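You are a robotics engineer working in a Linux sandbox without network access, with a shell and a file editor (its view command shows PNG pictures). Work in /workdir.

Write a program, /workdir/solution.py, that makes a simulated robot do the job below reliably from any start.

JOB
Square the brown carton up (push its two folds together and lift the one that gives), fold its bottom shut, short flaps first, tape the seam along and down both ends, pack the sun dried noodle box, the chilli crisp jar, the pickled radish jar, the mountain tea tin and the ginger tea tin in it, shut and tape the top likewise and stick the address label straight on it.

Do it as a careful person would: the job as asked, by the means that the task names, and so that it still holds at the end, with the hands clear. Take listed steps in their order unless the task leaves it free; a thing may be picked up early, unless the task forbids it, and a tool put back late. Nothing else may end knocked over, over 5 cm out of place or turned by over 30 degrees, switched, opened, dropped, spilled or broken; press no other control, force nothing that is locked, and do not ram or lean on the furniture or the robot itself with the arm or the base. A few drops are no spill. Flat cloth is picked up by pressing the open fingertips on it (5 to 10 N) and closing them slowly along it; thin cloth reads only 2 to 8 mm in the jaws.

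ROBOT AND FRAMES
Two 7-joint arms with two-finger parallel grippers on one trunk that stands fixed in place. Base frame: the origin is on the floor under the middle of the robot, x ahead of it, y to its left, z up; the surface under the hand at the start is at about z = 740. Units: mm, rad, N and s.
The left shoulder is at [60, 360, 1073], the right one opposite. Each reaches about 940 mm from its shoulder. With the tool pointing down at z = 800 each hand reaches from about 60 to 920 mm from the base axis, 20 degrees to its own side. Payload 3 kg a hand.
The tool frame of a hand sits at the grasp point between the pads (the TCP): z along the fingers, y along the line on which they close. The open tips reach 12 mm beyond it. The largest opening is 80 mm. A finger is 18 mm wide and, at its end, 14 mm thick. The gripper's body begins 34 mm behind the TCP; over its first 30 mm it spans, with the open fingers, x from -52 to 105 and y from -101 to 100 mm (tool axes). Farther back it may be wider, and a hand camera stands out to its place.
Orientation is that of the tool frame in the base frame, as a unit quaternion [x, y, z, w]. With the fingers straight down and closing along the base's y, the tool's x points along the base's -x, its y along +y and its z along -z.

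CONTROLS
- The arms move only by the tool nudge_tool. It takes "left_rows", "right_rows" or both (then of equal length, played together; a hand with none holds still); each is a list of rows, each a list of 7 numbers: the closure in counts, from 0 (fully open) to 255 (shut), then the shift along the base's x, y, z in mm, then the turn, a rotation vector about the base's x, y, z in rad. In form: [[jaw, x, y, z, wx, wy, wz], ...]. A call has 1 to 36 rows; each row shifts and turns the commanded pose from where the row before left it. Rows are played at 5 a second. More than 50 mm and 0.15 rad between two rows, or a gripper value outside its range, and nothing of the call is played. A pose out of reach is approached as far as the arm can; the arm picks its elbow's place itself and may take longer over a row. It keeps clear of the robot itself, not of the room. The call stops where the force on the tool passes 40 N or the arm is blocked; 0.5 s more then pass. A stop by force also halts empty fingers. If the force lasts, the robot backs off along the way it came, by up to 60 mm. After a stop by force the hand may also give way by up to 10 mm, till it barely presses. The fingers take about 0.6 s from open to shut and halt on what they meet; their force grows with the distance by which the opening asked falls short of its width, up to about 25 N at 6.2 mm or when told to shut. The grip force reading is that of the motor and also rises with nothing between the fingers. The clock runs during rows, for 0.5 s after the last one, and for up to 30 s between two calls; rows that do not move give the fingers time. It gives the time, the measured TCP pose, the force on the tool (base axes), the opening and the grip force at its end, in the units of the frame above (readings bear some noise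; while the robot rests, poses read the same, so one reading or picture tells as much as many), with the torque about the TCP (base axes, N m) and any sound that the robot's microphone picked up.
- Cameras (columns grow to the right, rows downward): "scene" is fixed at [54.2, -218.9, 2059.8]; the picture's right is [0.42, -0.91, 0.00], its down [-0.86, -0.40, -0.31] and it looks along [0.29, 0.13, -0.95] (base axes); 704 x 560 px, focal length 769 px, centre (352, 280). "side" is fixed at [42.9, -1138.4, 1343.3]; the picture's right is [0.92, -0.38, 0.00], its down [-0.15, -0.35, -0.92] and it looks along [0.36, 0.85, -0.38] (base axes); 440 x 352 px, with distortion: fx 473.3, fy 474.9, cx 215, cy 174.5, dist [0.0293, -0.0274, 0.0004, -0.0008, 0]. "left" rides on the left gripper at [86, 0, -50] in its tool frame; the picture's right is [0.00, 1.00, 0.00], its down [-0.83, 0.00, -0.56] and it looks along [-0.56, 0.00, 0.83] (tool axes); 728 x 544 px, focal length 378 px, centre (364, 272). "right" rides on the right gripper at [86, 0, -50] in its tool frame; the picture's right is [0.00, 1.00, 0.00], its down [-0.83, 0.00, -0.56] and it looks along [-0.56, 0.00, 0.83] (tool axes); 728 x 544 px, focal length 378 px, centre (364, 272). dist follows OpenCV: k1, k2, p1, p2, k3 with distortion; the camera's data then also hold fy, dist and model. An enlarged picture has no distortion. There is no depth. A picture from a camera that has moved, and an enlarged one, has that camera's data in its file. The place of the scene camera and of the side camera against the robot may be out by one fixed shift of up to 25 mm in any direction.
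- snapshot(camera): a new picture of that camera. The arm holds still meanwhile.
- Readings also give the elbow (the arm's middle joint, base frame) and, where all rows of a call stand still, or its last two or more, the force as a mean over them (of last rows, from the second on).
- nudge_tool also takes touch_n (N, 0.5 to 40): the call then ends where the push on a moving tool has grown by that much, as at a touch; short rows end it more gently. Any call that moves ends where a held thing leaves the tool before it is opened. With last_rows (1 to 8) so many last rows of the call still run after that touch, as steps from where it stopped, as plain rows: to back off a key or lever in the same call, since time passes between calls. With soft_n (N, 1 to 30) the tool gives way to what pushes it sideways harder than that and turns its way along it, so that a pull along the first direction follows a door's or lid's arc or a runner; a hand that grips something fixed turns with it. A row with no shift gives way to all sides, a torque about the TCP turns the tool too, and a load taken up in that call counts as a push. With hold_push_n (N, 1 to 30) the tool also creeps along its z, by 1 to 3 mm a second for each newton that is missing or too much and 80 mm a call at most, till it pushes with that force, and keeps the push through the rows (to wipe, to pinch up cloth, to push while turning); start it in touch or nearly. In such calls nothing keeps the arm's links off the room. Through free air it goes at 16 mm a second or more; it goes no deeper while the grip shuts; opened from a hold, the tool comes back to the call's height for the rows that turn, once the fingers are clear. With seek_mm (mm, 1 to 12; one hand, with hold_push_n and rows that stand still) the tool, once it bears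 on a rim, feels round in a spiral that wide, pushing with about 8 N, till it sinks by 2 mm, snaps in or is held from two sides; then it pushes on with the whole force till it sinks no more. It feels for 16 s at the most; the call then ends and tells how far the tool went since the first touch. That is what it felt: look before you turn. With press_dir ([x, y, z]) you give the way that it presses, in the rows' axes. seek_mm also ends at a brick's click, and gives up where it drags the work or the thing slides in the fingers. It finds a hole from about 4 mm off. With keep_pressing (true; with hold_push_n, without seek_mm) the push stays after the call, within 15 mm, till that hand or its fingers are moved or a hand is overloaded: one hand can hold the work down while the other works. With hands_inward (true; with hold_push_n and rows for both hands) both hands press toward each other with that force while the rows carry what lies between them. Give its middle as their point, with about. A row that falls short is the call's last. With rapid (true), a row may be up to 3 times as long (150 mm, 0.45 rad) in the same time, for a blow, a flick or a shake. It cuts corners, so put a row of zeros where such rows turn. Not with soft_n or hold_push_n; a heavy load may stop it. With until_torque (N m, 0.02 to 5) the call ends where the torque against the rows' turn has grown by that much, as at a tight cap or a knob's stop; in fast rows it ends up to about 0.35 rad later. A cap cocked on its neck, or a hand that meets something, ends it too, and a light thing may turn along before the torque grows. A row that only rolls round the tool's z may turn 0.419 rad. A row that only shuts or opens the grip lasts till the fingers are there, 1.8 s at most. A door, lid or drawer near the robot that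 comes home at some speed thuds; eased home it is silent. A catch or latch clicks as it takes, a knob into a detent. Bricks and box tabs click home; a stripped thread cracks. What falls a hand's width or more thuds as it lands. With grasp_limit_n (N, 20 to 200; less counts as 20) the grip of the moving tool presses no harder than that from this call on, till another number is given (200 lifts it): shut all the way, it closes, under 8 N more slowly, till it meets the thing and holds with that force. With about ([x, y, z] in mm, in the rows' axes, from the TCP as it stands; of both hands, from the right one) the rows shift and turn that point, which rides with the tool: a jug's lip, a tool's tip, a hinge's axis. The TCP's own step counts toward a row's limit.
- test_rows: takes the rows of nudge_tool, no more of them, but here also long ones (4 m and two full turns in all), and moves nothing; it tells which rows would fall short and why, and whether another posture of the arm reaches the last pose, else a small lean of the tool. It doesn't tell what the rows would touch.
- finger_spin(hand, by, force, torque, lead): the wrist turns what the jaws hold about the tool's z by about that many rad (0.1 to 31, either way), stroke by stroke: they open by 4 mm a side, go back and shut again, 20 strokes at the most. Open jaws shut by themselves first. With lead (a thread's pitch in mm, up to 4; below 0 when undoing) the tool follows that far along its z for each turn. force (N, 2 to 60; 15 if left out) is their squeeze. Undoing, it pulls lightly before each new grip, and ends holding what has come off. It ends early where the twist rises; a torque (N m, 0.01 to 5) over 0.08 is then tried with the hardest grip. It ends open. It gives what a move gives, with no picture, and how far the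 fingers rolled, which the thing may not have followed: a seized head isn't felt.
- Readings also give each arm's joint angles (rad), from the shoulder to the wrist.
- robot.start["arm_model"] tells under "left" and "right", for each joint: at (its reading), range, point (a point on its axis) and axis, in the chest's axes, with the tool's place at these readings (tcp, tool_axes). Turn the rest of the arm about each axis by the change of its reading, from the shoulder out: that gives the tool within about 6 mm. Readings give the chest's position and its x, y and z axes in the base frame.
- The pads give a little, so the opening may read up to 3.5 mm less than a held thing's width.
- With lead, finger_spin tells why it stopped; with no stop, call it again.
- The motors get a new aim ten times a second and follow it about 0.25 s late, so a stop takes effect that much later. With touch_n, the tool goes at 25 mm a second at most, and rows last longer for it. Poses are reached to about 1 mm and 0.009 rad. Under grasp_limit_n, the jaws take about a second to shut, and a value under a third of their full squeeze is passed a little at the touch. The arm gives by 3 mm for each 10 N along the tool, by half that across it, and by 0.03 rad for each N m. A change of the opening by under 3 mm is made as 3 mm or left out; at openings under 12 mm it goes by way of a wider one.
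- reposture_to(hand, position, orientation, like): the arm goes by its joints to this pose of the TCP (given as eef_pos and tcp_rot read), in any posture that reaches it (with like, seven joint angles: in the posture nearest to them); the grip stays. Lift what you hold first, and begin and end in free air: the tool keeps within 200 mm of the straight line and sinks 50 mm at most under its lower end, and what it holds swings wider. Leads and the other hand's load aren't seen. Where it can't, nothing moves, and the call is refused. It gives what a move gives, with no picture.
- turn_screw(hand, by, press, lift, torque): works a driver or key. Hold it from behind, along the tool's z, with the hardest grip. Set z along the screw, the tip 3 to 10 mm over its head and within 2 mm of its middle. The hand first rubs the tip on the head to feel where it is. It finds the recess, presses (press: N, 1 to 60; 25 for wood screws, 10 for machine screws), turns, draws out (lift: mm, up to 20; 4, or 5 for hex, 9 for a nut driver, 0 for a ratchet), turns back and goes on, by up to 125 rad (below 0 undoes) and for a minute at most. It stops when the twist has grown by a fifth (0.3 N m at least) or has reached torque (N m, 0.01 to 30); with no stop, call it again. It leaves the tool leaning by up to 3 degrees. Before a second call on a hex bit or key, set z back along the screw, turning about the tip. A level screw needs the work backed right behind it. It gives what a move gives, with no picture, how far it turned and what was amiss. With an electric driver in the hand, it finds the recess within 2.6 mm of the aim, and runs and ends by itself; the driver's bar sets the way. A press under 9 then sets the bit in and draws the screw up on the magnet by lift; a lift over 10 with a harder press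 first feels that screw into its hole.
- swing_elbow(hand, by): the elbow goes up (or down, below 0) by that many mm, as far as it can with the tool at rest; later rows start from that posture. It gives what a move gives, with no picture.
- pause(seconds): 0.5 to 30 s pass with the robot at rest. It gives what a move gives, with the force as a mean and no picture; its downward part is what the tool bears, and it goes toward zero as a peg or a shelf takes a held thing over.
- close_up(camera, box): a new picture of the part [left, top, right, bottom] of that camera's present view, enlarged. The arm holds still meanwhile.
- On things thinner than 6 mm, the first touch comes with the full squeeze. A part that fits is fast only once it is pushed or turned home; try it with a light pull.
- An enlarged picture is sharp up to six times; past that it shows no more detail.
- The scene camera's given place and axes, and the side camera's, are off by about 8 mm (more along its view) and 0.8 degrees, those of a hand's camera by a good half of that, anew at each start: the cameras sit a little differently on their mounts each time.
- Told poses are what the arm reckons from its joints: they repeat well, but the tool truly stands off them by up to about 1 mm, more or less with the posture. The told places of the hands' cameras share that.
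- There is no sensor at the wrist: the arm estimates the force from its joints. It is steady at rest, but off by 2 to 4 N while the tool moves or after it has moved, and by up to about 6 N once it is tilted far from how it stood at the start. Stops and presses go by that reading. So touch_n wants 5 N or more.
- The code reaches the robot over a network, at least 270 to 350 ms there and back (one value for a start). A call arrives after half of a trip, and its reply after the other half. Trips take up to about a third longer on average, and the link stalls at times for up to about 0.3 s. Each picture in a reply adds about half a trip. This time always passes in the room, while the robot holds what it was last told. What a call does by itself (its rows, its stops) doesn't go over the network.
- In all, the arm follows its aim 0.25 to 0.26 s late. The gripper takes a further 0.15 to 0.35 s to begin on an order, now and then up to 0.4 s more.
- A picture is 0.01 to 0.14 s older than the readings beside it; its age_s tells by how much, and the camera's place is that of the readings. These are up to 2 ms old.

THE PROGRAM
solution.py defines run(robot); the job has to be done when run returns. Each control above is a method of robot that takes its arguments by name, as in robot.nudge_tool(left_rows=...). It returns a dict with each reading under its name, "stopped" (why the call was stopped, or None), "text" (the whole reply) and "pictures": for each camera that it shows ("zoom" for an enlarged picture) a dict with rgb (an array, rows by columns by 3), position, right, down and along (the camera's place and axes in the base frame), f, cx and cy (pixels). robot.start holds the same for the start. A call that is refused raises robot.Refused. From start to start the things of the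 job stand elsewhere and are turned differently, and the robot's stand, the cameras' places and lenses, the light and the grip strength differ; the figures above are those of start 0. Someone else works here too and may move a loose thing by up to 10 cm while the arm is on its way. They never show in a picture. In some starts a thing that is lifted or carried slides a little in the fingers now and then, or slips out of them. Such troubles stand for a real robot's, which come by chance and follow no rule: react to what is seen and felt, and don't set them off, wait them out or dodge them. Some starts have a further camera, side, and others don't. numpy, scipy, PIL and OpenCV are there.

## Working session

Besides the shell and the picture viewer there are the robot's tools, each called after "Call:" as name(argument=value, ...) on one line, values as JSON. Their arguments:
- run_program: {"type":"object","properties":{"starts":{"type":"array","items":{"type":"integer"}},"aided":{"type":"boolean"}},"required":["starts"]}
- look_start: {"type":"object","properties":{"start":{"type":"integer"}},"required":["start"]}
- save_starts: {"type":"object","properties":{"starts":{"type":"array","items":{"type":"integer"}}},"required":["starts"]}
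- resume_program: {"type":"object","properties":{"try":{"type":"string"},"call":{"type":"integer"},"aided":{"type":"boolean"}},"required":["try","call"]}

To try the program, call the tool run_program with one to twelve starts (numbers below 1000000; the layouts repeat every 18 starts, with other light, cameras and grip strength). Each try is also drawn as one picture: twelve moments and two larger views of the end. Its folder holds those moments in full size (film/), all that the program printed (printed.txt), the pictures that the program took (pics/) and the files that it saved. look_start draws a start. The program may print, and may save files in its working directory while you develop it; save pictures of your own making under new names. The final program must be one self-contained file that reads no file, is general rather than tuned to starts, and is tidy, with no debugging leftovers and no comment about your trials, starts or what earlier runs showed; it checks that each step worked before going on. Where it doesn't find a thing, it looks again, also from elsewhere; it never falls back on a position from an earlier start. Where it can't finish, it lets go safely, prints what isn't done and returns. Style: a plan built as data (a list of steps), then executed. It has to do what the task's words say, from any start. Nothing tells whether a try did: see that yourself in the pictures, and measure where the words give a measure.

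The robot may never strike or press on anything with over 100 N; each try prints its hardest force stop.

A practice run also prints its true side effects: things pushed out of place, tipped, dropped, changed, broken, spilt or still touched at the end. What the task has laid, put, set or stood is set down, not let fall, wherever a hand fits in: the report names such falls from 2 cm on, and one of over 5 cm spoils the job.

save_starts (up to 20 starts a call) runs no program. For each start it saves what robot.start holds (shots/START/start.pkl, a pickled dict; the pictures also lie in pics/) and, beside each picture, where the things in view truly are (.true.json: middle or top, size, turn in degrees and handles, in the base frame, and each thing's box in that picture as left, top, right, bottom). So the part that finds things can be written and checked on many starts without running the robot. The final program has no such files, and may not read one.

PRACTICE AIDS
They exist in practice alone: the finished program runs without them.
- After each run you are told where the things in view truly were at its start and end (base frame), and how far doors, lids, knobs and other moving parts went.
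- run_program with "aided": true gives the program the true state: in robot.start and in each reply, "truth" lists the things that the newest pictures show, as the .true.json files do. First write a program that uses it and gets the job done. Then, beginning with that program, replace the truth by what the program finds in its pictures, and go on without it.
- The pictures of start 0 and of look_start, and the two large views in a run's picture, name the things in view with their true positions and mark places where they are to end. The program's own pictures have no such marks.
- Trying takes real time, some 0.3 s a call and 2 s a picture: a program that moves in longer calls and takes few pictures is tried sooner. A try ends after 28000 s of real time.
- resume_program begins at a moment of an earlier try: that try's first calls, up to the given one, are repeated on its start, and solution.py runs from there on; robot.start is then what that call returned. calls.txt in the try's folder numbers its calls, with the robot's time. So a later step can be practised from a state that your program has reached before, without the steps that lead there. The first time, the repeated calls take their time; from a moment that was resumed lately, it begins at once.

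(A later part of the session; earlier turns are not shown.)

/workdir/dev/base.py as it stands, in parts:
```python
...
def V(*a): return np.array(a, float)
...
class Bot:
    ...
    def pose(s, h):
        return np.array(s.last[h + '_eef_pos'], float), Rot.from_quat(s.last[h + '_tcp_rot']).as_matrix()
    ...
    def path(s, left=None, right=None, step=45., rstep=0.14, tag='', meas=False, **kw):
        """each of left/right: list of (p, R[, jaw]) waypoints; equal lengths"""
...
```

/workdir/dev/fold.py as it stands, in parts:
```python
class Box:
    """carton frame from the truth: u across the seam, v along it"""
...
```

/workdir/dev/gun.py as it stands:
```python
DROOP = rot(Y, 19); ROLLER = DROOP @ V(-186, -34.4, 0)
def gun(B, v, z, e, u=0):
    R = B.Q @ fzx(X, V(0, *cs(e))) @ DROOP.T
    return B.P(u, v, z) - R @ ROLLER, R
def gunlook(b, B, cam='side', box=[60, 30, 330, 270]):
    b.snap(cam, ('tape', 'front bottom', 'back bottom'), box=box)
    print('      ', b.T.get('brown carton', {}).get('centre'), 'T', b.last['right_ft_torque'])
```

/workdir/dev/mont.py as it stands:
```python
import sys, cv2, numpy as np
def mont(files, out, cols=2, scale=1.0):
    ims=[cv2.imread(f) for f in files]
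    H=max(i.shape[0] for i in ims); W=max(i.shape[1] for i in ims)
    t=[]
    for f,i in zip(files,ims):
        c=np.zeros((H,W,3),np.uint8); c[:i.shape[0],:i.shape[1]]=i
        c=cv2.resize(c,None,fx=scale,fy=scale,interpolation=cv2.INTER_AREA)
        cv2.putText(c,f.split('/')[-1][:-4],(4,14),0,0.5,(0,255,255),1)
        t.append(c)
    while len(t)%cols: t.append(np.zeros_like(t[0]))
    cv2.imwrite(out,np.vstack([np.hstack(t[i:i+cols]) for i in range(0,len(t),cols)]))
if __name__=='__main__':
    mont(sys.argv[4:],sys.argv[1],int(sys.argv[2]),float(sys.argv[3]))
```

```bash
cd /workdir; tail -14 runs/048*/calls.txt | tr '\n' ';'; python3 dev/mont.py pics/m.png 4 0.5 $(ls $(ls -d runs/* | tail -1)/pics/*.png | tail -7)
```

```text
174 323.2 s nudge_tool;175 324.4 s nudge_tool;176 324.8 s close_up;177 326.2 s nudge_tool;178 328.1 s nudge_tool;179 328.5 s close_up;180 330.3 s nudge_tool;181 330.7 s close_up;182 332.5 s nudge_tool;183 332.9 s close_up;184 334.7 s nudge_tool;185 335.1 s close_up;186 336.9 s nudge_tool;187 337.3 s close_up;
```

View /workdir/pics/m.png

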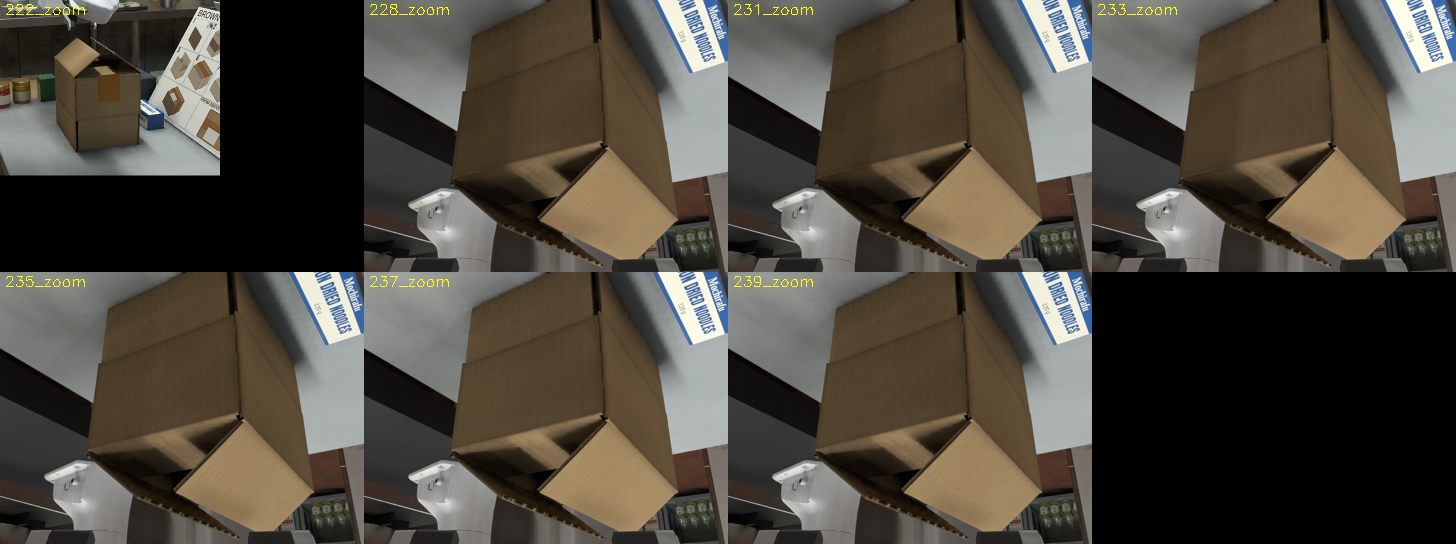

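```bash
cd /workdir; sed -n '150,173p' runs/048*/calls.txt | tr '\n' ';'; echo; sed -n '150,169p' runs/047*/calls.txt | tr '\n' ';'; ls runs/048*/film runs/048*/pics; python3 dev/mont.py pics/m.png 2 0.7 $(ls runs/048*/pics/*.png | head -2)
```

```text
150 269.9 s nudge_tool;151 270.3 s close_up;152 272.6 s nudge_tool;153 272.9 s close_up;154 273.4 s close_up;155 275.2 s nudge_tool;156 278.0 s nudge_tool;157 280.9 s nudge_tool;158 281.3 s close_up;159 284.1 s nudge_tool;160 287.1 s nudge_tool;161 289.8 s nudge_tool;162 290.1 s close_up;163 291.5 s nudge_tool;164 291.9 s close_up;165 300.1 s nudge_tool;166 302.6 s nudge_tool;167 305.6 s nudge_tool;168 306.0 s close_up;169 306.5 s close_up;170 308.7 s nudge_tool;171 309.1 s close_up;172 312.3 s nudge_tool;173 316.2 s reposture_to;
150 269.9 s nudge_tool;151 270.3 s close_up;152 272.6 s nudge_tool;153 272.9 s close_up;154 273.4 s close_up;155 275.2 s nudge_tool;156 278.0 s nudge_tool;157 280.9 s nudge_tool;158 281.3 s close_up;159 284.1 s nudge_tool;160 286.3 s nudge_tool;161 288.4 s nudge_tool;162 288.7 s close_up;163 289.9 s nudge_tool;164 290.3 s close_up;165 298.5 s nudge_tool;166 301.0 s nudge_tool;167 304.0 s nudge_tool;168 304.4 s close_up;runs/048_start11/film:
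00_273s.png
01_273s.png
02_287s.png
03_287s.png
04_287s.png
05_303s.png
06_303s.png
07_323s.png
08_323s.png
09_323s.png
10_338s.png
11_338s.png

runs/048_start11/pics:
219_zoom.json
219_zoom.png
220_zoom.json
220_zoom.png
222_zoom.json
222_zoom.png
228_zoom.json
228_zoom.png
231_zoom.json
231_zoom.png
233_zoom.json
233_zoom.png
235_zoom.json
235_zoom.png
237_zoom.json
237_zoom.png
239_zoom.json
239_zoom.png
```

View /workdir/runs/048_start11/film.png

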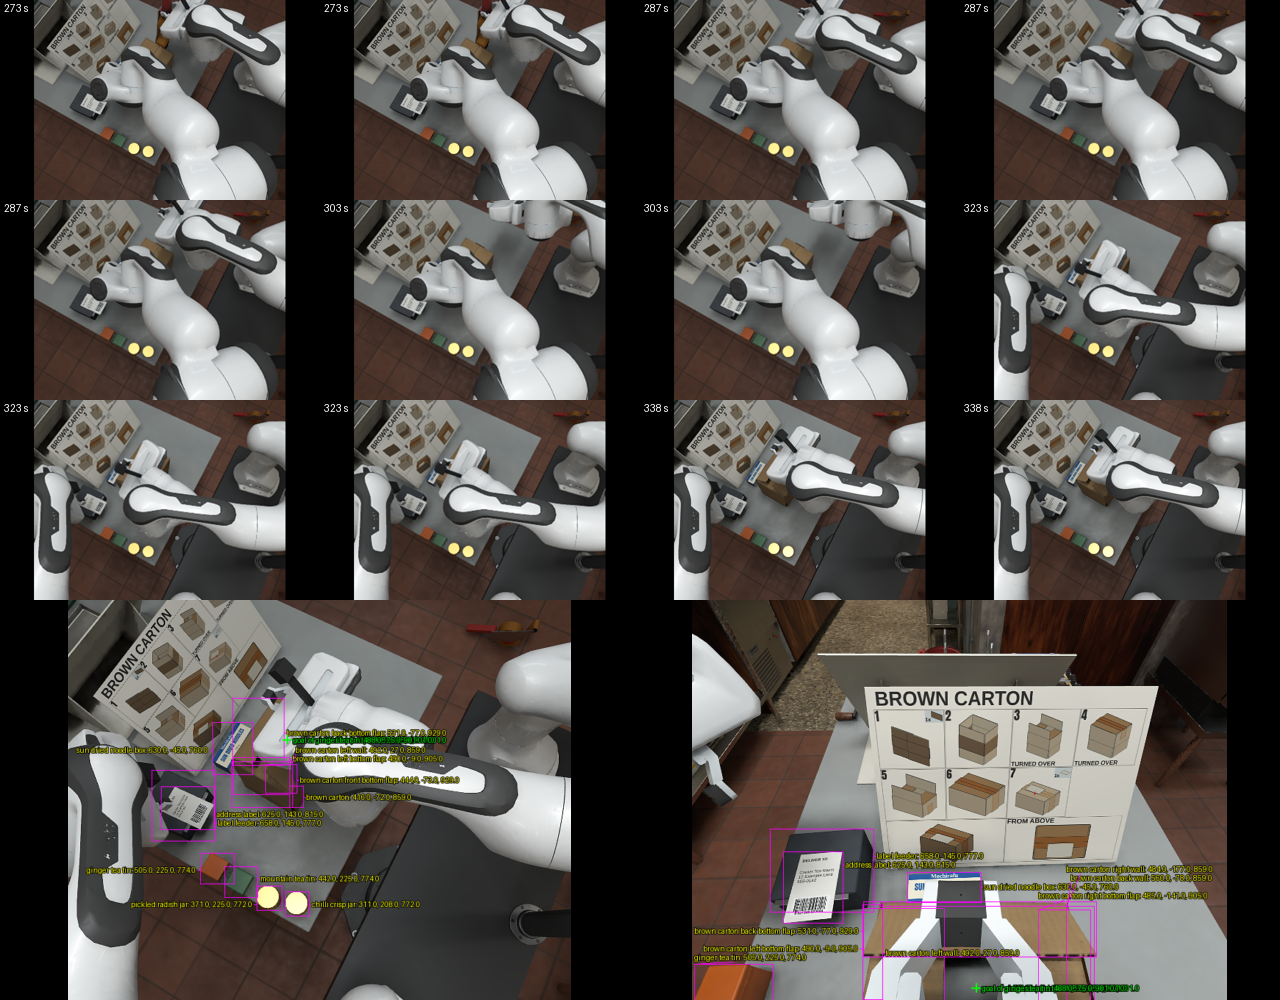

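```bash
cd /workdir; cat dev/base.py dev/fold.py dev/gun.py > solution.py; cat >> solution.py <<'E'
def run(robot):
    b = Bot(robot); b.jaw['left'] = 130; B = Box(b, 'bottom')
    box = [140, 60, 320, 240]
    def chk():
        r = b.r.close_up(camera='side', box=box); T = {t['name']: t for t in r['truth']}; p, R = b.pose('right')
        if 'red tape gun' in T: print('     in hand', R.T @ (V(*T['red tape gun']['centre']) - p), R.T @ (V(*T['red tape gun']['handles'][0]) - p), b.last['right_ft_torque'], b.last['right_gripper_force'])
    chk()
    for k in range(8):
        b.path(right=[gun(B, -95, 59 - k % 3, 75)], step=3); chk()
        if b.last['right_grip_width'] < 10: break
        b.path(right=[gun(B, -95, 80, 75)], step=20)
    chk()
E
```

```text
(no output)
```

Call:
resume_program(try="047_start11", call=159, aided=true)

```text
start 11: the program ran to its end; ended at 320 s after 27 calls; force stops 0; side effects: gp carton back bottom is still touched; gp carton front bottom is still touched; gp gun is still touched; picture: runs/049_start11/film.png
truly, at the start (base frame, mm): brown carton middle [378.0, -52.0, 742.0], turned -90.0 degrees; sun dried noodle box middle [630.0, -45.0, 760.0], turned -90.0 degrees; brown carton inside top [336.0, -52.0, 813.0], turned -90.0 degrees; chilli crisp jar middle [311.0, 208.0, 772.0], turned -33.0 degrees; pickled radish jar middle [332.0, 110.0, 772.0], turned 99.0 degrees; mountain tea tin middle [460.0, 184.0, 774.0], turned -88.0 degrees; ginger tea tin middle [518.0, 116.0, 774.0], turned -79.0 degrees; address label middle [625.0, 143.0, 815.0], turned -86.0 degrees; carton leaflet middle [774.0, -150.0, 873.0], turned -90.0 degrees; brown carton back top flap middle [462.0, -192.0,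 751.0], turned to 0.0 degrees (shut 90.0, open 0.0); red tape gun middle [500.0, -369.0, 769.0], turned 7.0 degrees; brown carton right top flap middle [458.0, -222.0, 744.0], turned to -0.0 degrees (shut 90.0, open 0.0); brown carton front top flap middle [461.0, -52.0, 742.0], turned to 0.0 degrees (shut 90.0, open 0.0); brown carton left top flap middle [457.0, -22.0, 748.0], turned to 0.0 degrees (shut 90.0, open 0.0); brown carton back wall middle [378.0, -192.0, 751.0], turned to 178.0 degrees (shut 90.0, open 0.0); brown carton right wall middle [378.0, -222.0, 744.0], turned to 2.0 degrees (shut 90.0, open 0.0)
truly, at the end (base frame, mm): brown carton middle [414.0, -100.0, 859.0], turned -94.0 degrees; sun dried noodle box middle [630.0, -45.0, 760.0], turned -90.0 degrees; brown carton inside top [486.0, -105.0, 901.0], turned -94.0 degrees; chilli crisp jar middle [311.0, 208.0, 772.0], turned -33.0 degrees; pickled radish jar middle [371.0, 225.0, 772.0], turned 99.0 degrees; mountain tea tin middle [442.0, 225.0, 774.0], turned -90.0 degrees; ginger tea tin middle [505.0, 225.0, 774.0], turned -90.0 degrees; address label middle [625.0, 143.0, 815.0], turned -86.0 degrees; brown carton left bottom flap middle [490.0, -39.0, 903.0], turned to 90.0 degrees (shut 90.0, open 0.0); brown carton left wall middle [493.0, -4.0, 859.0], turned to 89.5 degrees (shut 90.0, open 0.0); red tape gun middle [479.0, -216.0, 1082.0], turned -94.0 degrees; brown carton front bottom flap middle [450.0, -102.0, 907.0], turned to 90.3 degrees (shut 90.0, open 0.0); brown carton back bottom flap middle [522.0, -109.0, 907.0], turned to 90.3 degrees (shut 90.0, open 0.0); brown carton back wall middle [557.0, -111.0, 859.0], turned to 90.5 degrees (shut 90.0, open 0.0); brown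 carton right bottom flap middle [481.0, -171.0, 903.0], turned to 90.0 degrees (shut 90.0, open 0.0); brown carton left top flap middle [493.0, -4.0, 779.0], turned to -0.0 degrees (shut 90.0, open 0.0)
truly, parts that move: brown carton back top flap turns from 90 (shut) to 0 (open) degrees: 0 at the start, 0 to 0 on the way, 0 at the end; brown carton right top flap turns from 90 (shut) to 0 (open) degrees: -0 at the start, -0 to -0 on the way, -0 at the end; brown carton front top flap turns from 90 (shut) to 0 (open) degrees: 0 at the start, 0 to 0 on the way, 0 at the end; brown carton left top flap turns from 90 (shut) to 0 (open) degrees: 0 at the start, 0 to 0 on the way, -0 at the end; brown carton back wall turns from 90 (shut) to 0 (open) degrees: 178 at the start, 90.5 to 178 on the way, 90.5 at the end; brown carton right wall turns from 90 (shut) to 0 (open) degrees: 2 at the start, 2 to 2 on the way, 2 at the end; brown carton left bottom flap turns from 90 (shut) to 0 (open) degrees: 90 at the start, 90 to 90 on the way, 90 at the end; brown carton left wall turns from 90 (shut) to 0 (open) degrees: 89.5 at the start, 89.5 to 89.5 on the way, 89.5 at the end
   SNAP C back bottom 90.3; C front bottom 90.3; C left bottom 90.0; C left wall 89.5; C right bottom 90.0
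      box [ 486.  -105.5  859. ] yaw -4.0 tilt 90
     in hand [-47.5  17.5  16.5] [ 41.    0.2 -14.6] [0.21, -0.01, 0.39] 25.9
 t 287.7 | r [ 480.3 -188.  1107.7] F[ 0.  -3.4 -0.9] w22.0 
    >> heard: rip
    off right [-0.1 -2.6  1.1] 0.033
     in hand [-46.8  17.3  17.2] [ 42.5  -0.3 -12.8] [-0.32, 0.31, 0.26] 26.1
 t 289.5 | r [ 480.2 -186.3 1128.1] F[ 0.2 -2.  -3.4] w22.0 
 t 291.9 | r [ 480.2 -188.2 1106.9] F[ 0.1 -7.2  4.4] w22.0 
    off right [-0.2 -2.8  1.3] 0.037
     in hand [-47.6  17.9  16.5] [ 41.1  -0.6 -13.2] [-0.43, 0.38, 0.56] 25.9
 t 293.9 | r [ 480.8 -185.8 1127.5] F[-1.4 -2.8 -2.4] w22.0 
 t 296.3 | r [ 480.1 -187.7 1106.5] F[-0.8 -5.2  6.2] w22.0 
    off right [-0.3 -2.3  1.9] 0.038
     in hand [-47.1  17.5  16.4] [ 41.4  -0.  -13.2] [-0.54, 0.21, 0.44] 26.0
 t 298.3 | r [ 480.7 -185.6 1127.4] F[-0.3 -1.6 -2.3] w22.0 
 t 300.5 | r [ 479.8 -188.1 1107.4] F[-0.8 -4.6  2.9] w22.0 
    off right [-0.6 -2.7  0.8] 0.035
     in hand [-46.7  17.2  16.6] [ 41.7  -0.5 -13. ] [-0.48, 0.18, 0.34] 26.1
 t 302.3 | r [ 480.6 -185.8 1127.3] F[-1.3 -1.2 -3.5] w22.0 
 t 304.8 | r [ 479.8 -187.4 1106.7] F[-1.  -4.   4.4] w22.0 
    off right [-0.6 -2.   1.1] 0.038
     in hand [-47.2  17.7  16.8] [ 41.2   0.2 -12.8] [-0.58, 0.08, 0.36] 26.2
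 t 306.6 | r [ 480.8 -186.3 1126.8] F[ 0.3 -2.9 -3. ] w22.0 
 t 309.1 | r [ 479.7 -187.7 1105.8] F[ 0.4 -5.3  6.2] w22.0 
    off right [-0.7 -2.3  1.2] 0.04
     in hand [-47.5  18.2  17.1] [ 41.3  -0.1 -12.7] [-0.56, 0.33, 0.28] 25.8
 t 311.0 | r [ 480.5 -185.7 1126.5] F[-0.5 -1.3 -4. ] w22.0 
 t 313.3 | r [ 480.5 -187.5 1107.5] F[ 0.1 -6.3  2.9] w22.0 
    off right [ 0.1 -2.1  0.9] 0.037
     in hand [-46.9  17.7  17.1] [ 41.2   0.2 -13.6] [-0.49, 0.06, 0.35] 26.0
 t 315.1 | r [ 480.3 -186.2 1126.6] F[-0.8 -3.1 -4.1] w22.0 
 t 317.5 | r [ 480.1 -187.9 1106.5] F[-0.4 -5.5  5.7] w22.0 
    off right [-0.3 -2.5  0.9] 0.04
     in hand [-47.3  18.1  16.6] [ 40.5  -0.4 -12.9] [-0.48, 0.19, 0.35] 26.1
 t 319.4 | r [ 480.6 -185.7 1125.9] F[ 0.1 -1.9 -2.4] w22.0 
     in hand [-47.4  17.6  17. ] [ 40.6  -0.4 -13.4] [0.33, 0.28, 0.15] 25.7
```

```bash
cd /workdir; ls; ls dev runs; cat dev/base.py dev/fold.py dev/gun.py
```

```text
dev
pics
runs
shots
solution.py
start0
dev:
base.py
bk.py
col.py
fold.py
geo.py
gun.py
k2.py
kin.py
lay.py
mont.py
show.sh
sq.py
tip.py

runs:
002_start0
003_start0
004_start11
005_start11
006_start11
007_start11
008_start11
009_start11
010_start11
011_start11
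012_start11
013_start11
014_start11
015_start11
016_start11
017_start11
018_start11
019_start11
020_start11
021_start11
022_start11
023_start11
024_start11
025_start11
026_start11
027_start11
028_start11
029_start11
030_start11
031_start11
032_start11
033_start11
034_start11
035_start11
036_start11
037_start11
038_start11
038_start3
039_start11
040_start11
041_start11
042_start11
043_start11
044_start11
045_start11
046_start11
047_start11
048_start11
049_start11
import numpy as np, math, time
from scipy.spatial.transform import Rotation as Rot
np.set_printoptions(precision=1, suppress=True, linewidth=200)

def V(*a): return np.array(a, float)
def unit(v): 
    v = np.asarray(v, float); return v / np.linalg.norm(v)
def frame(z, y):
    z = unit(z); y = np.asarray(y, float); y = unit(y - z * (y @ z))
    return np.column_stack([np.cross(y, z), y, z])
def fzx(z, x):
    z = unit(z); x = np.asarray(x, float); x = unit(x - z * (x @ z))
    return np.column_stack([x, np.cross(z, x), z])
def rot(axis, deg): return Rot.from_rotvec(unit(axis) * math.radians(deg)).as_matrix()
X, Y, Z = np.eye(3)
HANDS = ('left', 'right')
CAMP = V(86, 0, -50); CAMZ = V(-0.5624, 0, 0.8269)
def look_pose(target, direction, dist, y):
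    Rc = frame(direction, y)
    Rt = frame(CAMZ, [0, 1, 0])
    R = Rc @ Rt.T
    c = np.asarray(target, float) - unit(direction) * dist
    return c - R @ CAMP, R
def proj(pic, P):
    d = np.asarray(P, float) - pic['position']
    z = d @ np.asarray(pic['along'])
    return np.stack([pic['cx'] + pic['f'] * (d @ np.asarray(pic['right'])) / z, pic['cy'] + pic['f'] * (d @ np.asarray(pic['down'])) / z], -1)

class Bot:
    def __init__(s, robot):
        s.r = robot; s.last = robot.start
        if 'left_eef_pos' not in s.last: s.last = robot.pause(seconds=0.5)
        s.jaw = {h: (0 if s.last[h + '_grip_width'] > 78 else 255) for h in HANDS}
        s.cmd = {h: s.pose(h) for h in HANDS}
        s.n = 0
    def pose(s, h):
        return np.array(s.last[h + '_eef_pos'], float), Rot.from_quat(s.last[h + '_tcp_rot']).as_matrix()
    def show(s, tag=''):
        r = s.last
        print(tag, 't', r['t'], '|', ' | '.join('%s %s F%s w%s' % (h[0], np.array(r[h + '_eef_pos']), np.array(r[h + '_force']), r[h + '_grip_width']) for h in s.moved), r['stopped'] or '')
        known = ('t:', 'left_', 'right_', 'chest', 'left joints', 'right joints')
        for l in r['text'].split('\n'):
            if l and not l.startswith(known + ('stops so far', 'hardest press')) and l != r['stopped']: print('    >>', l)
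    def path(s, left=None, right=None, step=45., rstep=0.14, tag='', meas=False, **kw):
        """each of left/right: list of (p, R[, jaw]) waypoints; equal lengths"""
        way = {h: w for h, w in (('left', left), ('right', right)) if w is not None}
        rows = {h: [] for h in way}
        cur = {h: (s.pose(h) if meas else s.cmd[h]) for h in way}
        for i in range(len(next(iter(way.values())))):
            n = 1; dl = {}
            for h in way:
                w = way[h][i]
                p = cur[h][0] if w[0] is None else np.asarray(w[0], float); R = cur[h][1] if w[1] is None else w[1]
                if len(w) > 2 and w[2] is not None: s.jaw[h] = w[2]
                d = p - cur[h][0]; o = Rot.from_matrix(R @ cur[h][1].T).as_rotvec()
                n = max(n, math.ceil(max(np.linalg.norm(d) / step, np.linalg.norm(o) / rstep)))
                dl[h] = (d, o); cur[h] = (p, R)
            for h in way:
                rows[h] += [[int(s.jaw[h])] + [float(x) for x in np.r_[dl[h][0], dl[h][1]] / n]] * n
        N = len(next(iter(rows.values()))); s.moved = list(way)
        for i in range(0, N, 36):
            s.last = s.r.nudge_tool(**{h + '_rows': rows[h][i:i + 36] for h in way}, **kw)
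            if s.last['stopped']: break
        for h in way:
            s.cmd[h] = s.pose(h) if (s.last['stopped'] or 'out of reach' in s.last['text'] or 'hold_push_n' in kw or 'soft_n' in kw) else cur[h]
        s.show(tag)
        for h in way:
            e = s.pose(h)[0] - cur[h][0]; a = Rot.from_matrix(s.pose(h)[1] @ cur[h][1].T).magnitude()
            if np.linalg.norm(e) > 3 or a > 0.03: print('    off', h, e, round(a, 3))
        return s.last
    def go(s, h, p=None, R=None, jaw=None, **kw):
        return s.path(**{h: [(p, R, jaw)]}, **kw)
    def repost(s, h, p, R, like=None):
        kw = {} if like is None else {'like': [float(x) for x in like]}
        s.last = s.r.reposture_to(hand=h, position=[float(x) for x in p], orientation=[float(x) for x in Rot.from_matrix(R).as_quat()], **kw)
        s.cmd[h] = s.pose(h); s.moved = [h]; s.show('repost'); s.joints()
    def joints(s):
        print('    q', *[(h[0], s.last[h + '_joint angles']) for h in HANDS])
    def by(s, h, d, **kw):
        return s.go(h, s.cmd[h][0] + V(*d), **kw)
    def snap(s, cam='side', names=('carton',), box=None):
        r = s.r.close_up(camera=cam, box=box) if box else s.r.snapshot(camera=cam)
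        s.T = {t['name']: t for t in r.get('truth', [])}
        out = []
        for n, t in sorted(s.T.items()):
            if any(k in n for k in names) and 'leaflet' not in n:
                n = n.replace('brown carton', 'C').replace(' flap', '')
                out.append('%s %s' % (n, t['now']) if 'now' in t else '%s %s y%s t%s' % (n, t.get('centre', t.get('top')), t.get('yaw'), t.get('tilt')))
        print('   SNAP', '; '.join(out))
        return next(iter(r['pictures'].values()))

def cs(a): return math.cos(math.radians(a)), math.sin(math.radians(a))
def at(point, R, local): return np.asarray(point, float) - R @ np.asarray(local, float), R
class Box:
    """carton frame from the truth: u across the seam, v along it"""
    def __init__(s, b, which):
        s.b = b; s.which = which; s.look()
    def look(s, box=[60, 60, 330, 300], cam='side'):
        b = s.b
        b.snap(cam, ('left wall', s.which), box=box)
        T = b.T; k = 'brown carton back wall'
        if 'brown carton' in T and k in T:
            f, k = V(*T['brown carton']['centre']), V(*T[k]['centre'])
            s.c = (f + k) / 2; a = (T['brown carton']['yaw'] + 45) % 180 - 45 - 90
            s.Q = rot(Z, a); print('      box', s.c, 'yaw', a, 'tilt', T['brown carton']['tilt'])
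    def P(s, u, v, z): return s.c + s.Q @ V(u, v, z)
def short_flap(b, B, side, amax=108, pre=3, off=28, h='right'):
    R = B.Q @ fzx(-Z, X)
    def P(a, pre):
        c, s = cs(a)
        return B.P(off, side * (100 - 71 * s + 4 * c + 2), 44 + 71 * c + 4 * s + 12 - pre), R
    b.path(**{h: [P(0, -40) + (255,), P(0, -4)]})
    b.path(**{h: [P(0, pre)]}, step=3)
    b.path(**{h: [P(a, pre) for a in np.linspace(0, amax, 19)[1:]]}, step=8); B.b.snap('side', (B.which,), box=[60, 60, 330, 300])
    b.path(**{h: [P(a, 0) for a in np.linspace(amax, 45, 6)[1:]] + [(P(45, -70))]}, step=20)
def long_flap(b, B, side, R, k, v=0, a0=0, amax=90, pre=3, h='right', look=()):
    def P(a, pre):
        c, s = cs(a)
        return at(B.P(side * (70 - 71 * s + 4 * c - 2 + 6 * s), v, 48 + 71 * c + 4 * s - pre), R, k)
    b.path(**{h: [P(a0, -40) + (255,), P(a0, -4)]})
    b.path(**{h: [P(a0, pre)]}, step=3)
    for a1 in list(look) + [amax]:
        b.path(**{h: [P(a, pre * min(1, (95 - a) / 20)) for a in np.linspace(a0, a1, 2 + int((a1 - a0) / 6))[1:]]}, step=8, tag=str(a1)); a0 = a1
        b.snap('side', (B.which, 'left wall'), box=[60, 60, 330, 300]); print('      ', b.T['brown carton']['centre'])
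    return P
DROOP = rot(Y, 19); ROLLER = DROOP @ V(-186, -34.4, 0)
def gun(B, v, z, e, u=0):
    R = B.Q @ fzx(X, V(0, *cs(e))) @ DROOP.T
    return B.P(u, v, z) - R @ ROLLER, R
def gunlook(b, B, cam='side', box=[60, 30, 330, 270]):
    b.snap(cam, ('tape', 'front bottom', 'back bottom'), box=box)
    print('      ', b.T.get('brown carton', {}).get('centre'), 'T', b.last['right_ft_torque'])
```

```bash
cd /workdir; cat dev/bk.py dev/col.py; cat dev/lay.py dev/mont.py dev/show.sh
```

```text
import sys; sys.path.insert(0,'/workdir/dev')
from base import *
import pickle
class Arm:
    def __init__(s, m, chest):
        s.at = V(*m['at']); s.lim = np.array(m['range']); s.pt = np.array(m['point']) + chest
        s.ax = np.array([unit(a) for a in m['axis']]); s.p = V(*m['tcp']) + chest
        s.R = Rot.from_matrix(np.array(m['tool_axes']).T).as_matrix()
        s.K = np.array([np.cross(np.eye(3), a) for a in s.ax]); s.K2 = s.K @ s.K
        s.link = np.diff(np.vstack([s.pt, s.p]), axis=0)
    def fk(s, q):
        d = (q - s.at)[..., None, None]
        r = np.eye(3) + np.sin(d) * s.K + (1 - np.cos(d)) * s.K2
        R = r[..., 0, :, :]; P = [np.broadcast_to(s.pt[0], q.shape[:-1] + (3,))]; A = []
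        for i in range(7):
            if i: R = R @ r[..., i, :, :]
            A.append(R @ s.ax[i]); P.append(P[-1] + R @ s.link[i])
        return P[-1], R @ s.R, np.stack(P[:-1], -2), np.stack(A, -2)
    def ik(s, q, p, R, n):
        mid, half = s.lim.mean(1), (s.lim[:, 1] - s.lim[:, 0]) / 2
        for k in range(n + 1):
            pp, RR, P, A = s.fk(q)
            e = np.concatenate([(p - pp) / 300, Rot.from_matrix(R @ RR.swapaxes(-1, -2)).as_rotvec()], -1)
            if k == n: break
            Jt = np.concatenate([np.cross(A, pp[:, None] - P) / 300, A], -1)
            W = np.clip(1.02 - ((q - mid) / half) ** 6, 0.02, 1)[..., None] * Jt
            d = (W @ np.linalg.solve(Jt.swapaxes(1, 2) @ W + 1e-4 * np.eye(6), e[..., None]))[..., 0]
            q = np.clip(q + d * np.minimum(1, 0.4 / (np.abs(d).max(1, keepdims=True) + 1e-9)), *s.lim.T)
        return q, 300 * np.linalg.norm(e, axis=1)
    def margin(s, q):
        m = np.minimum(q - s.lim[:, 0], s.lim[:, 1] - q).min(-1)
        return np.minimum(m, np.minimum(np.abs(q[..., 5]) - 0.05, q[..., 3] - 0.5))
def arms(start=11):
    st = pickle.load(open(f'/workdir/shots/{start}/start.pkl', 'rb'))
    return {h: Arm(st['arm_model'][h], np.array(st['chest position'])) for h in HANDS}
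A = arms()
def dense(poses, step=40, rstep=0.15):
    out = [poses[0]]
    for (p0, R0), (p1, R1) in zip(poses, poses[1:]):
        o = Rot.from_matrix(R1 @ R0.T).as_rotvec(); n = max(1, math.ceil(max(np.linalg.norm(p1 - p0) / step, np.linalg.norm(o) / rstep) - 1e-6))
        out += [(p0 + (p1 - p0) * k / n, Rot.from_rotvec(o * k / n).as_matrix() @ R0) for k in range(1, n + 1)]
    return np.array([o[0] for o in out]), np.array([o[1] for o in out])
def scan(h, poses, frames, K=10, seed=0):
    """best joint margin of a path given in the carton's frame, for each (c, yaw)"""
    a = A[h]; p, R = dense(poses); g = np.random.default_rng(seed); sg = 1 if h == 'right' else -1
    Q = np.repeat([rot(Z, y) for c, y in frames], K, 0); C = np.repeat([c for c, y in frames], K, 0); N = len(C)
    q = np.column_stack([g.uniform(-1, 1, N), g.uniform(-.5, .8, N), g.uniform(-.8, .8, N), g.uniform(1.2, 2.6, N), g.uniform(-2.4, 2.4, N), g.uniform(.6, 2.2, N), sg * g.uniform(-3, 1.6, N)])
    q, e = a.ik(q, C + Q @ p[0], Q @ R[0], 30); q0 = q
    m = a.margin(q) - e
    for k in range(1, len(p)):
        q, e = a.ik(q, C + Q @ p[k], Q @ R[k], 3)
        m = np.minimum(m, np.minimum(a.margin(q) - np.maximum(e - .5, 0), (a.fk(q)[2][:, 3, 2] - 1000) / 200))
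    m = m.reshape(-1, K); i = m.argmax(1)
    return m.max(1), q0.reshape(-1, K, 7)[np.arange(len(i)), i]
def table(h, poses, cs_, yaws, K=10):
    m = scan(h, poses, [(c, y) for c in cs_ for y in yaws], K)[0].reshape(len(cs_), -1)
    print(' ' * 17 + ''.join('%5d' % y for y in yaws))
    for c, r in zip(cs_, m): print('%4d %5d %4d  ' % tuple(c), ''.join('    .' if x < 0.02 else '%5.0f' % (100 * x) for x in r))
import sys; sys.path.insert(0,'/workdir/dev')
from k2 import *
def line(a,b,r,n,name): return [(a+(b-a)*t,r,name) for t in np.linspace(0,1,n)]
HAND=[]
for z,r,w in ((-54,21,80),(-78,25,76)):
    HAND+=line(V(0,-w,z),V(0,w,z),r,9,'body')
HAND+=line(V(-38,0,-55),V(-38,0,-68),17,2,'block')+line(V(96,0,-55),V(104,0,-63),19,2,'cam')+line(V(40,0,-75),V(80,0,-66),9,4,'rod')
def spheres(h,q,jaw=0,side=1,prot=45):
    a=A[h]; p,R,P,Ax=a.fk(q); z=R[:,2]; W=P[4]; a6=Ax[5]*side; E=P[3]
    f=Ax[4]*np.sign(Ax[4]@(W-E)); E1=W-f*384
    out=line(P[0],P[2],62,5,'upper')+line(E-Ax[3]*45,E+Ax[3]*45,60,3,'elbow')+line(E1+f*30,E1+f*150,57,3,'fore')
    out+=line(E1+f*190+a6*45,E1+f*320+a6*82,40,4,'plate')+line(W-a6*5,W+a6*82,48,3,'wrist')
    J=p-z*207
    out+=line(W,J,46,3,'l6')+line(J-z*12,J+z*70,45,3,'l7')
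    out+=[(J+z*82+R@V(*cs(prot),0)*58,28,'prot')]
    out+=[(p+R@c,r,n) for c,r,n in HAND]
    w=(255-jaw)/255*40+7
    for s in (-1,1): out+=line(p+R@V(0,s*w,4),p+R@V(0,s*(w+6),-26),10,3,'finger')
    return np.array([o[0] for o in out]),np.array([o[1] for o in out]),[o[2] for o in out]
def gap(ql,qr,jl=0,jr=0,skip=(),**kw):
    a,ra,na=spheres('left',ql,jl,**kw); b,rb,nb=spheres('right',qr,jr,**kw)
    D=np.linalg.norm(a[:,None]-b[None],axis=2)-ra[:,None]-rb[None]
    for i,n in enumerate(na):
        if n in skip: D[i]=999
    for i,n in enumerate(nb):
        if n in skip: D[:,i]=999
    i,j=np.unravel_index(D.argmin(),D.shape); return D[i,j],na[i],nb[j]
if __name__=='__main__':
    import json
    D=[json.loads(l[2:]) for s in (11,3) for l in open(f'/workdir/runs/038_start{s}/printed.txt') if l.startswith('D ')]
    for side in (1,-1):
      for prot in (0,45,90,135,180,225,270,315):
        g=[gap(V(*d[0]),V(*d[1]),d[2],d[2],side=side,prot=prot,skip=('cam','rod'))[0] for d in D if d[3] and 'other arm' in d[3][0] and not d[6]]
        print(side,prot,len(g),np.mean(g).round(1),np.std(g).round(1))
    for d in D:
        if d[6] or (d[3] and 'other arm' in d[3][0]):
            a=gap(V(*d[0]),V(*d[1]),d[2],d[2],prot=0); b=gap(V(*d[0]),V(*d[1]),d[2],d[2],prot=0,skip=('cam','rod'))
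            print('STOP' if d[6] else 'blk ','%.0f %s %s'%a,' | %.0f %s %s'%b)
import json,glob,numpy as np,math,cv2
def truth(s):
    T={}
    for f in glob.glob(f'shots/{s}/pics/*.true.json'):
        d=json.load(open(f))
        for t in (d if isinstance(d,list) else d.get('things',d)): T[t['name']]=t
    return T
if __name__=='__main__':
    tiles=[]
    for s in range(18):
        T=truth(s)
        c=T.get('brown carton')
        if c is None:
            print(s,'no carton',list(T)); continue
        a=math.radians(c['yaw']+90); R=np.array([[math.cos(a),math.sin(a)],[-math.sin(a),math.cos(a)]])
        o=np.array(c['centre'][:2])+R.T@[0,-70]
        print(s,'flat centre',o.round(),'yaw',c['yaw']+90,end=' | ')
        im=np.full((500,760,3),255,np.uint8)
        def P(p): return (int(380-p[1]),int(380-p[0]))
        def box(cen,sz,yaw,col):
            y=math.radians(yaw)-a; u=np.array([math.cos(y),math.sin(y)]); v=np.array([-u[1],u[0]])
            q=R@(np.array(cen[:2])-o)
            cv2.polylines(im,[np.array([P(q+u*i*sz[0]/2+v*j*sz[1]/2) for i,j in((1,1),(1,-1),(-1,-1),(-1,1))])],True,col,2)
        box(o,[340,232],c['yaw'],(0,80,160))
        for n,t in T.items():
            if 'brown' in n or 'centre' not in t: continue
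            q=R@(np.array(t['centre'][:2])-o)
            print(n.split()[0],q.round().astype(int),round(t['yaw']-c['yaw']-90),end='; ')
            if 'jar' in n: cv2.circle(im,P(q),25,(0,160,200),2)
            else: box(t['centre'],t['size'],t['yaw'],(0,0,200) if 'gun' in n else (0,120,0) if 'tin' in n else (200,0,0) if 'noodle' in n else (90,90,90))
        for sh in ((60,360),(60,-360)): cv2.circle(im,P(R@(np.array(sh)-o)),20,(0,0,0),-1)
        cv2.putText(im,f'{s} c={o.round()} yaw={c["yaw"]+90}',(10,30),0,1,(0,0,0),2)
        print(); tiles.append(cv2.resize(im,None,fx=.42,fy=.42,interpolation=cv2.INTER_AREA))
    while len(tiles)%4: tiles.append(tiles[0]*0)
    cv2.imwrite('pics/lay.png',np.vstack([np.hstack(tiles[i:i+4]) for i in range(0,len(tiles),4)]))
import sys, cv2, numpy as np
def mont(files, out, cols=2, scale=1.0):
    ims=[cv2.imread(f) for f in files]
    H=max(i.shape[0] for i in ims); W=max(i.shape[1] for i in ims)
    t=[]
    for f,i in zip(files,ims):
        c=np.zeros((H,W,3),np.uint8); c[:i.shape[0],:i.shape[1]]=i
        c=cv2.resize(c,None,fx=scale,fy=scale,interpolation=cv2.INTER_AREA)
        cv2.putText(c,f.split('/')[-1][:-4],(4,14),0,0.5,(0,255,255),1)
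        t.append(c)
    while len(t)%cols: t.append(np.zeros_like(t[0]))
    cv2.imwrite(out,np.vstack([np.hstack(t[i:i+cols]) for i in range(0,len(t),cols)]))
if __name__=='__main__':
    mont(sys.argv[4:],sys.argv[1],int(sys.argv[2]),float(sys.argv[3]))
#!/bin/bash
# show.sh [cols scale glob]: prints the newest run and draws its pictures
d=$(ls -d /workdir/runs/* | tail -1); echo $d
cut -c1-${W:-250} $d/printed.txt | tail -${N:-80}
python3 /workdir/dev/mont.py /workdir/pics/m.png ${1:-4} ${2:-0.8} $(ls $d/pics/*${3:-zoom}.png | tail -${M:-16})
```

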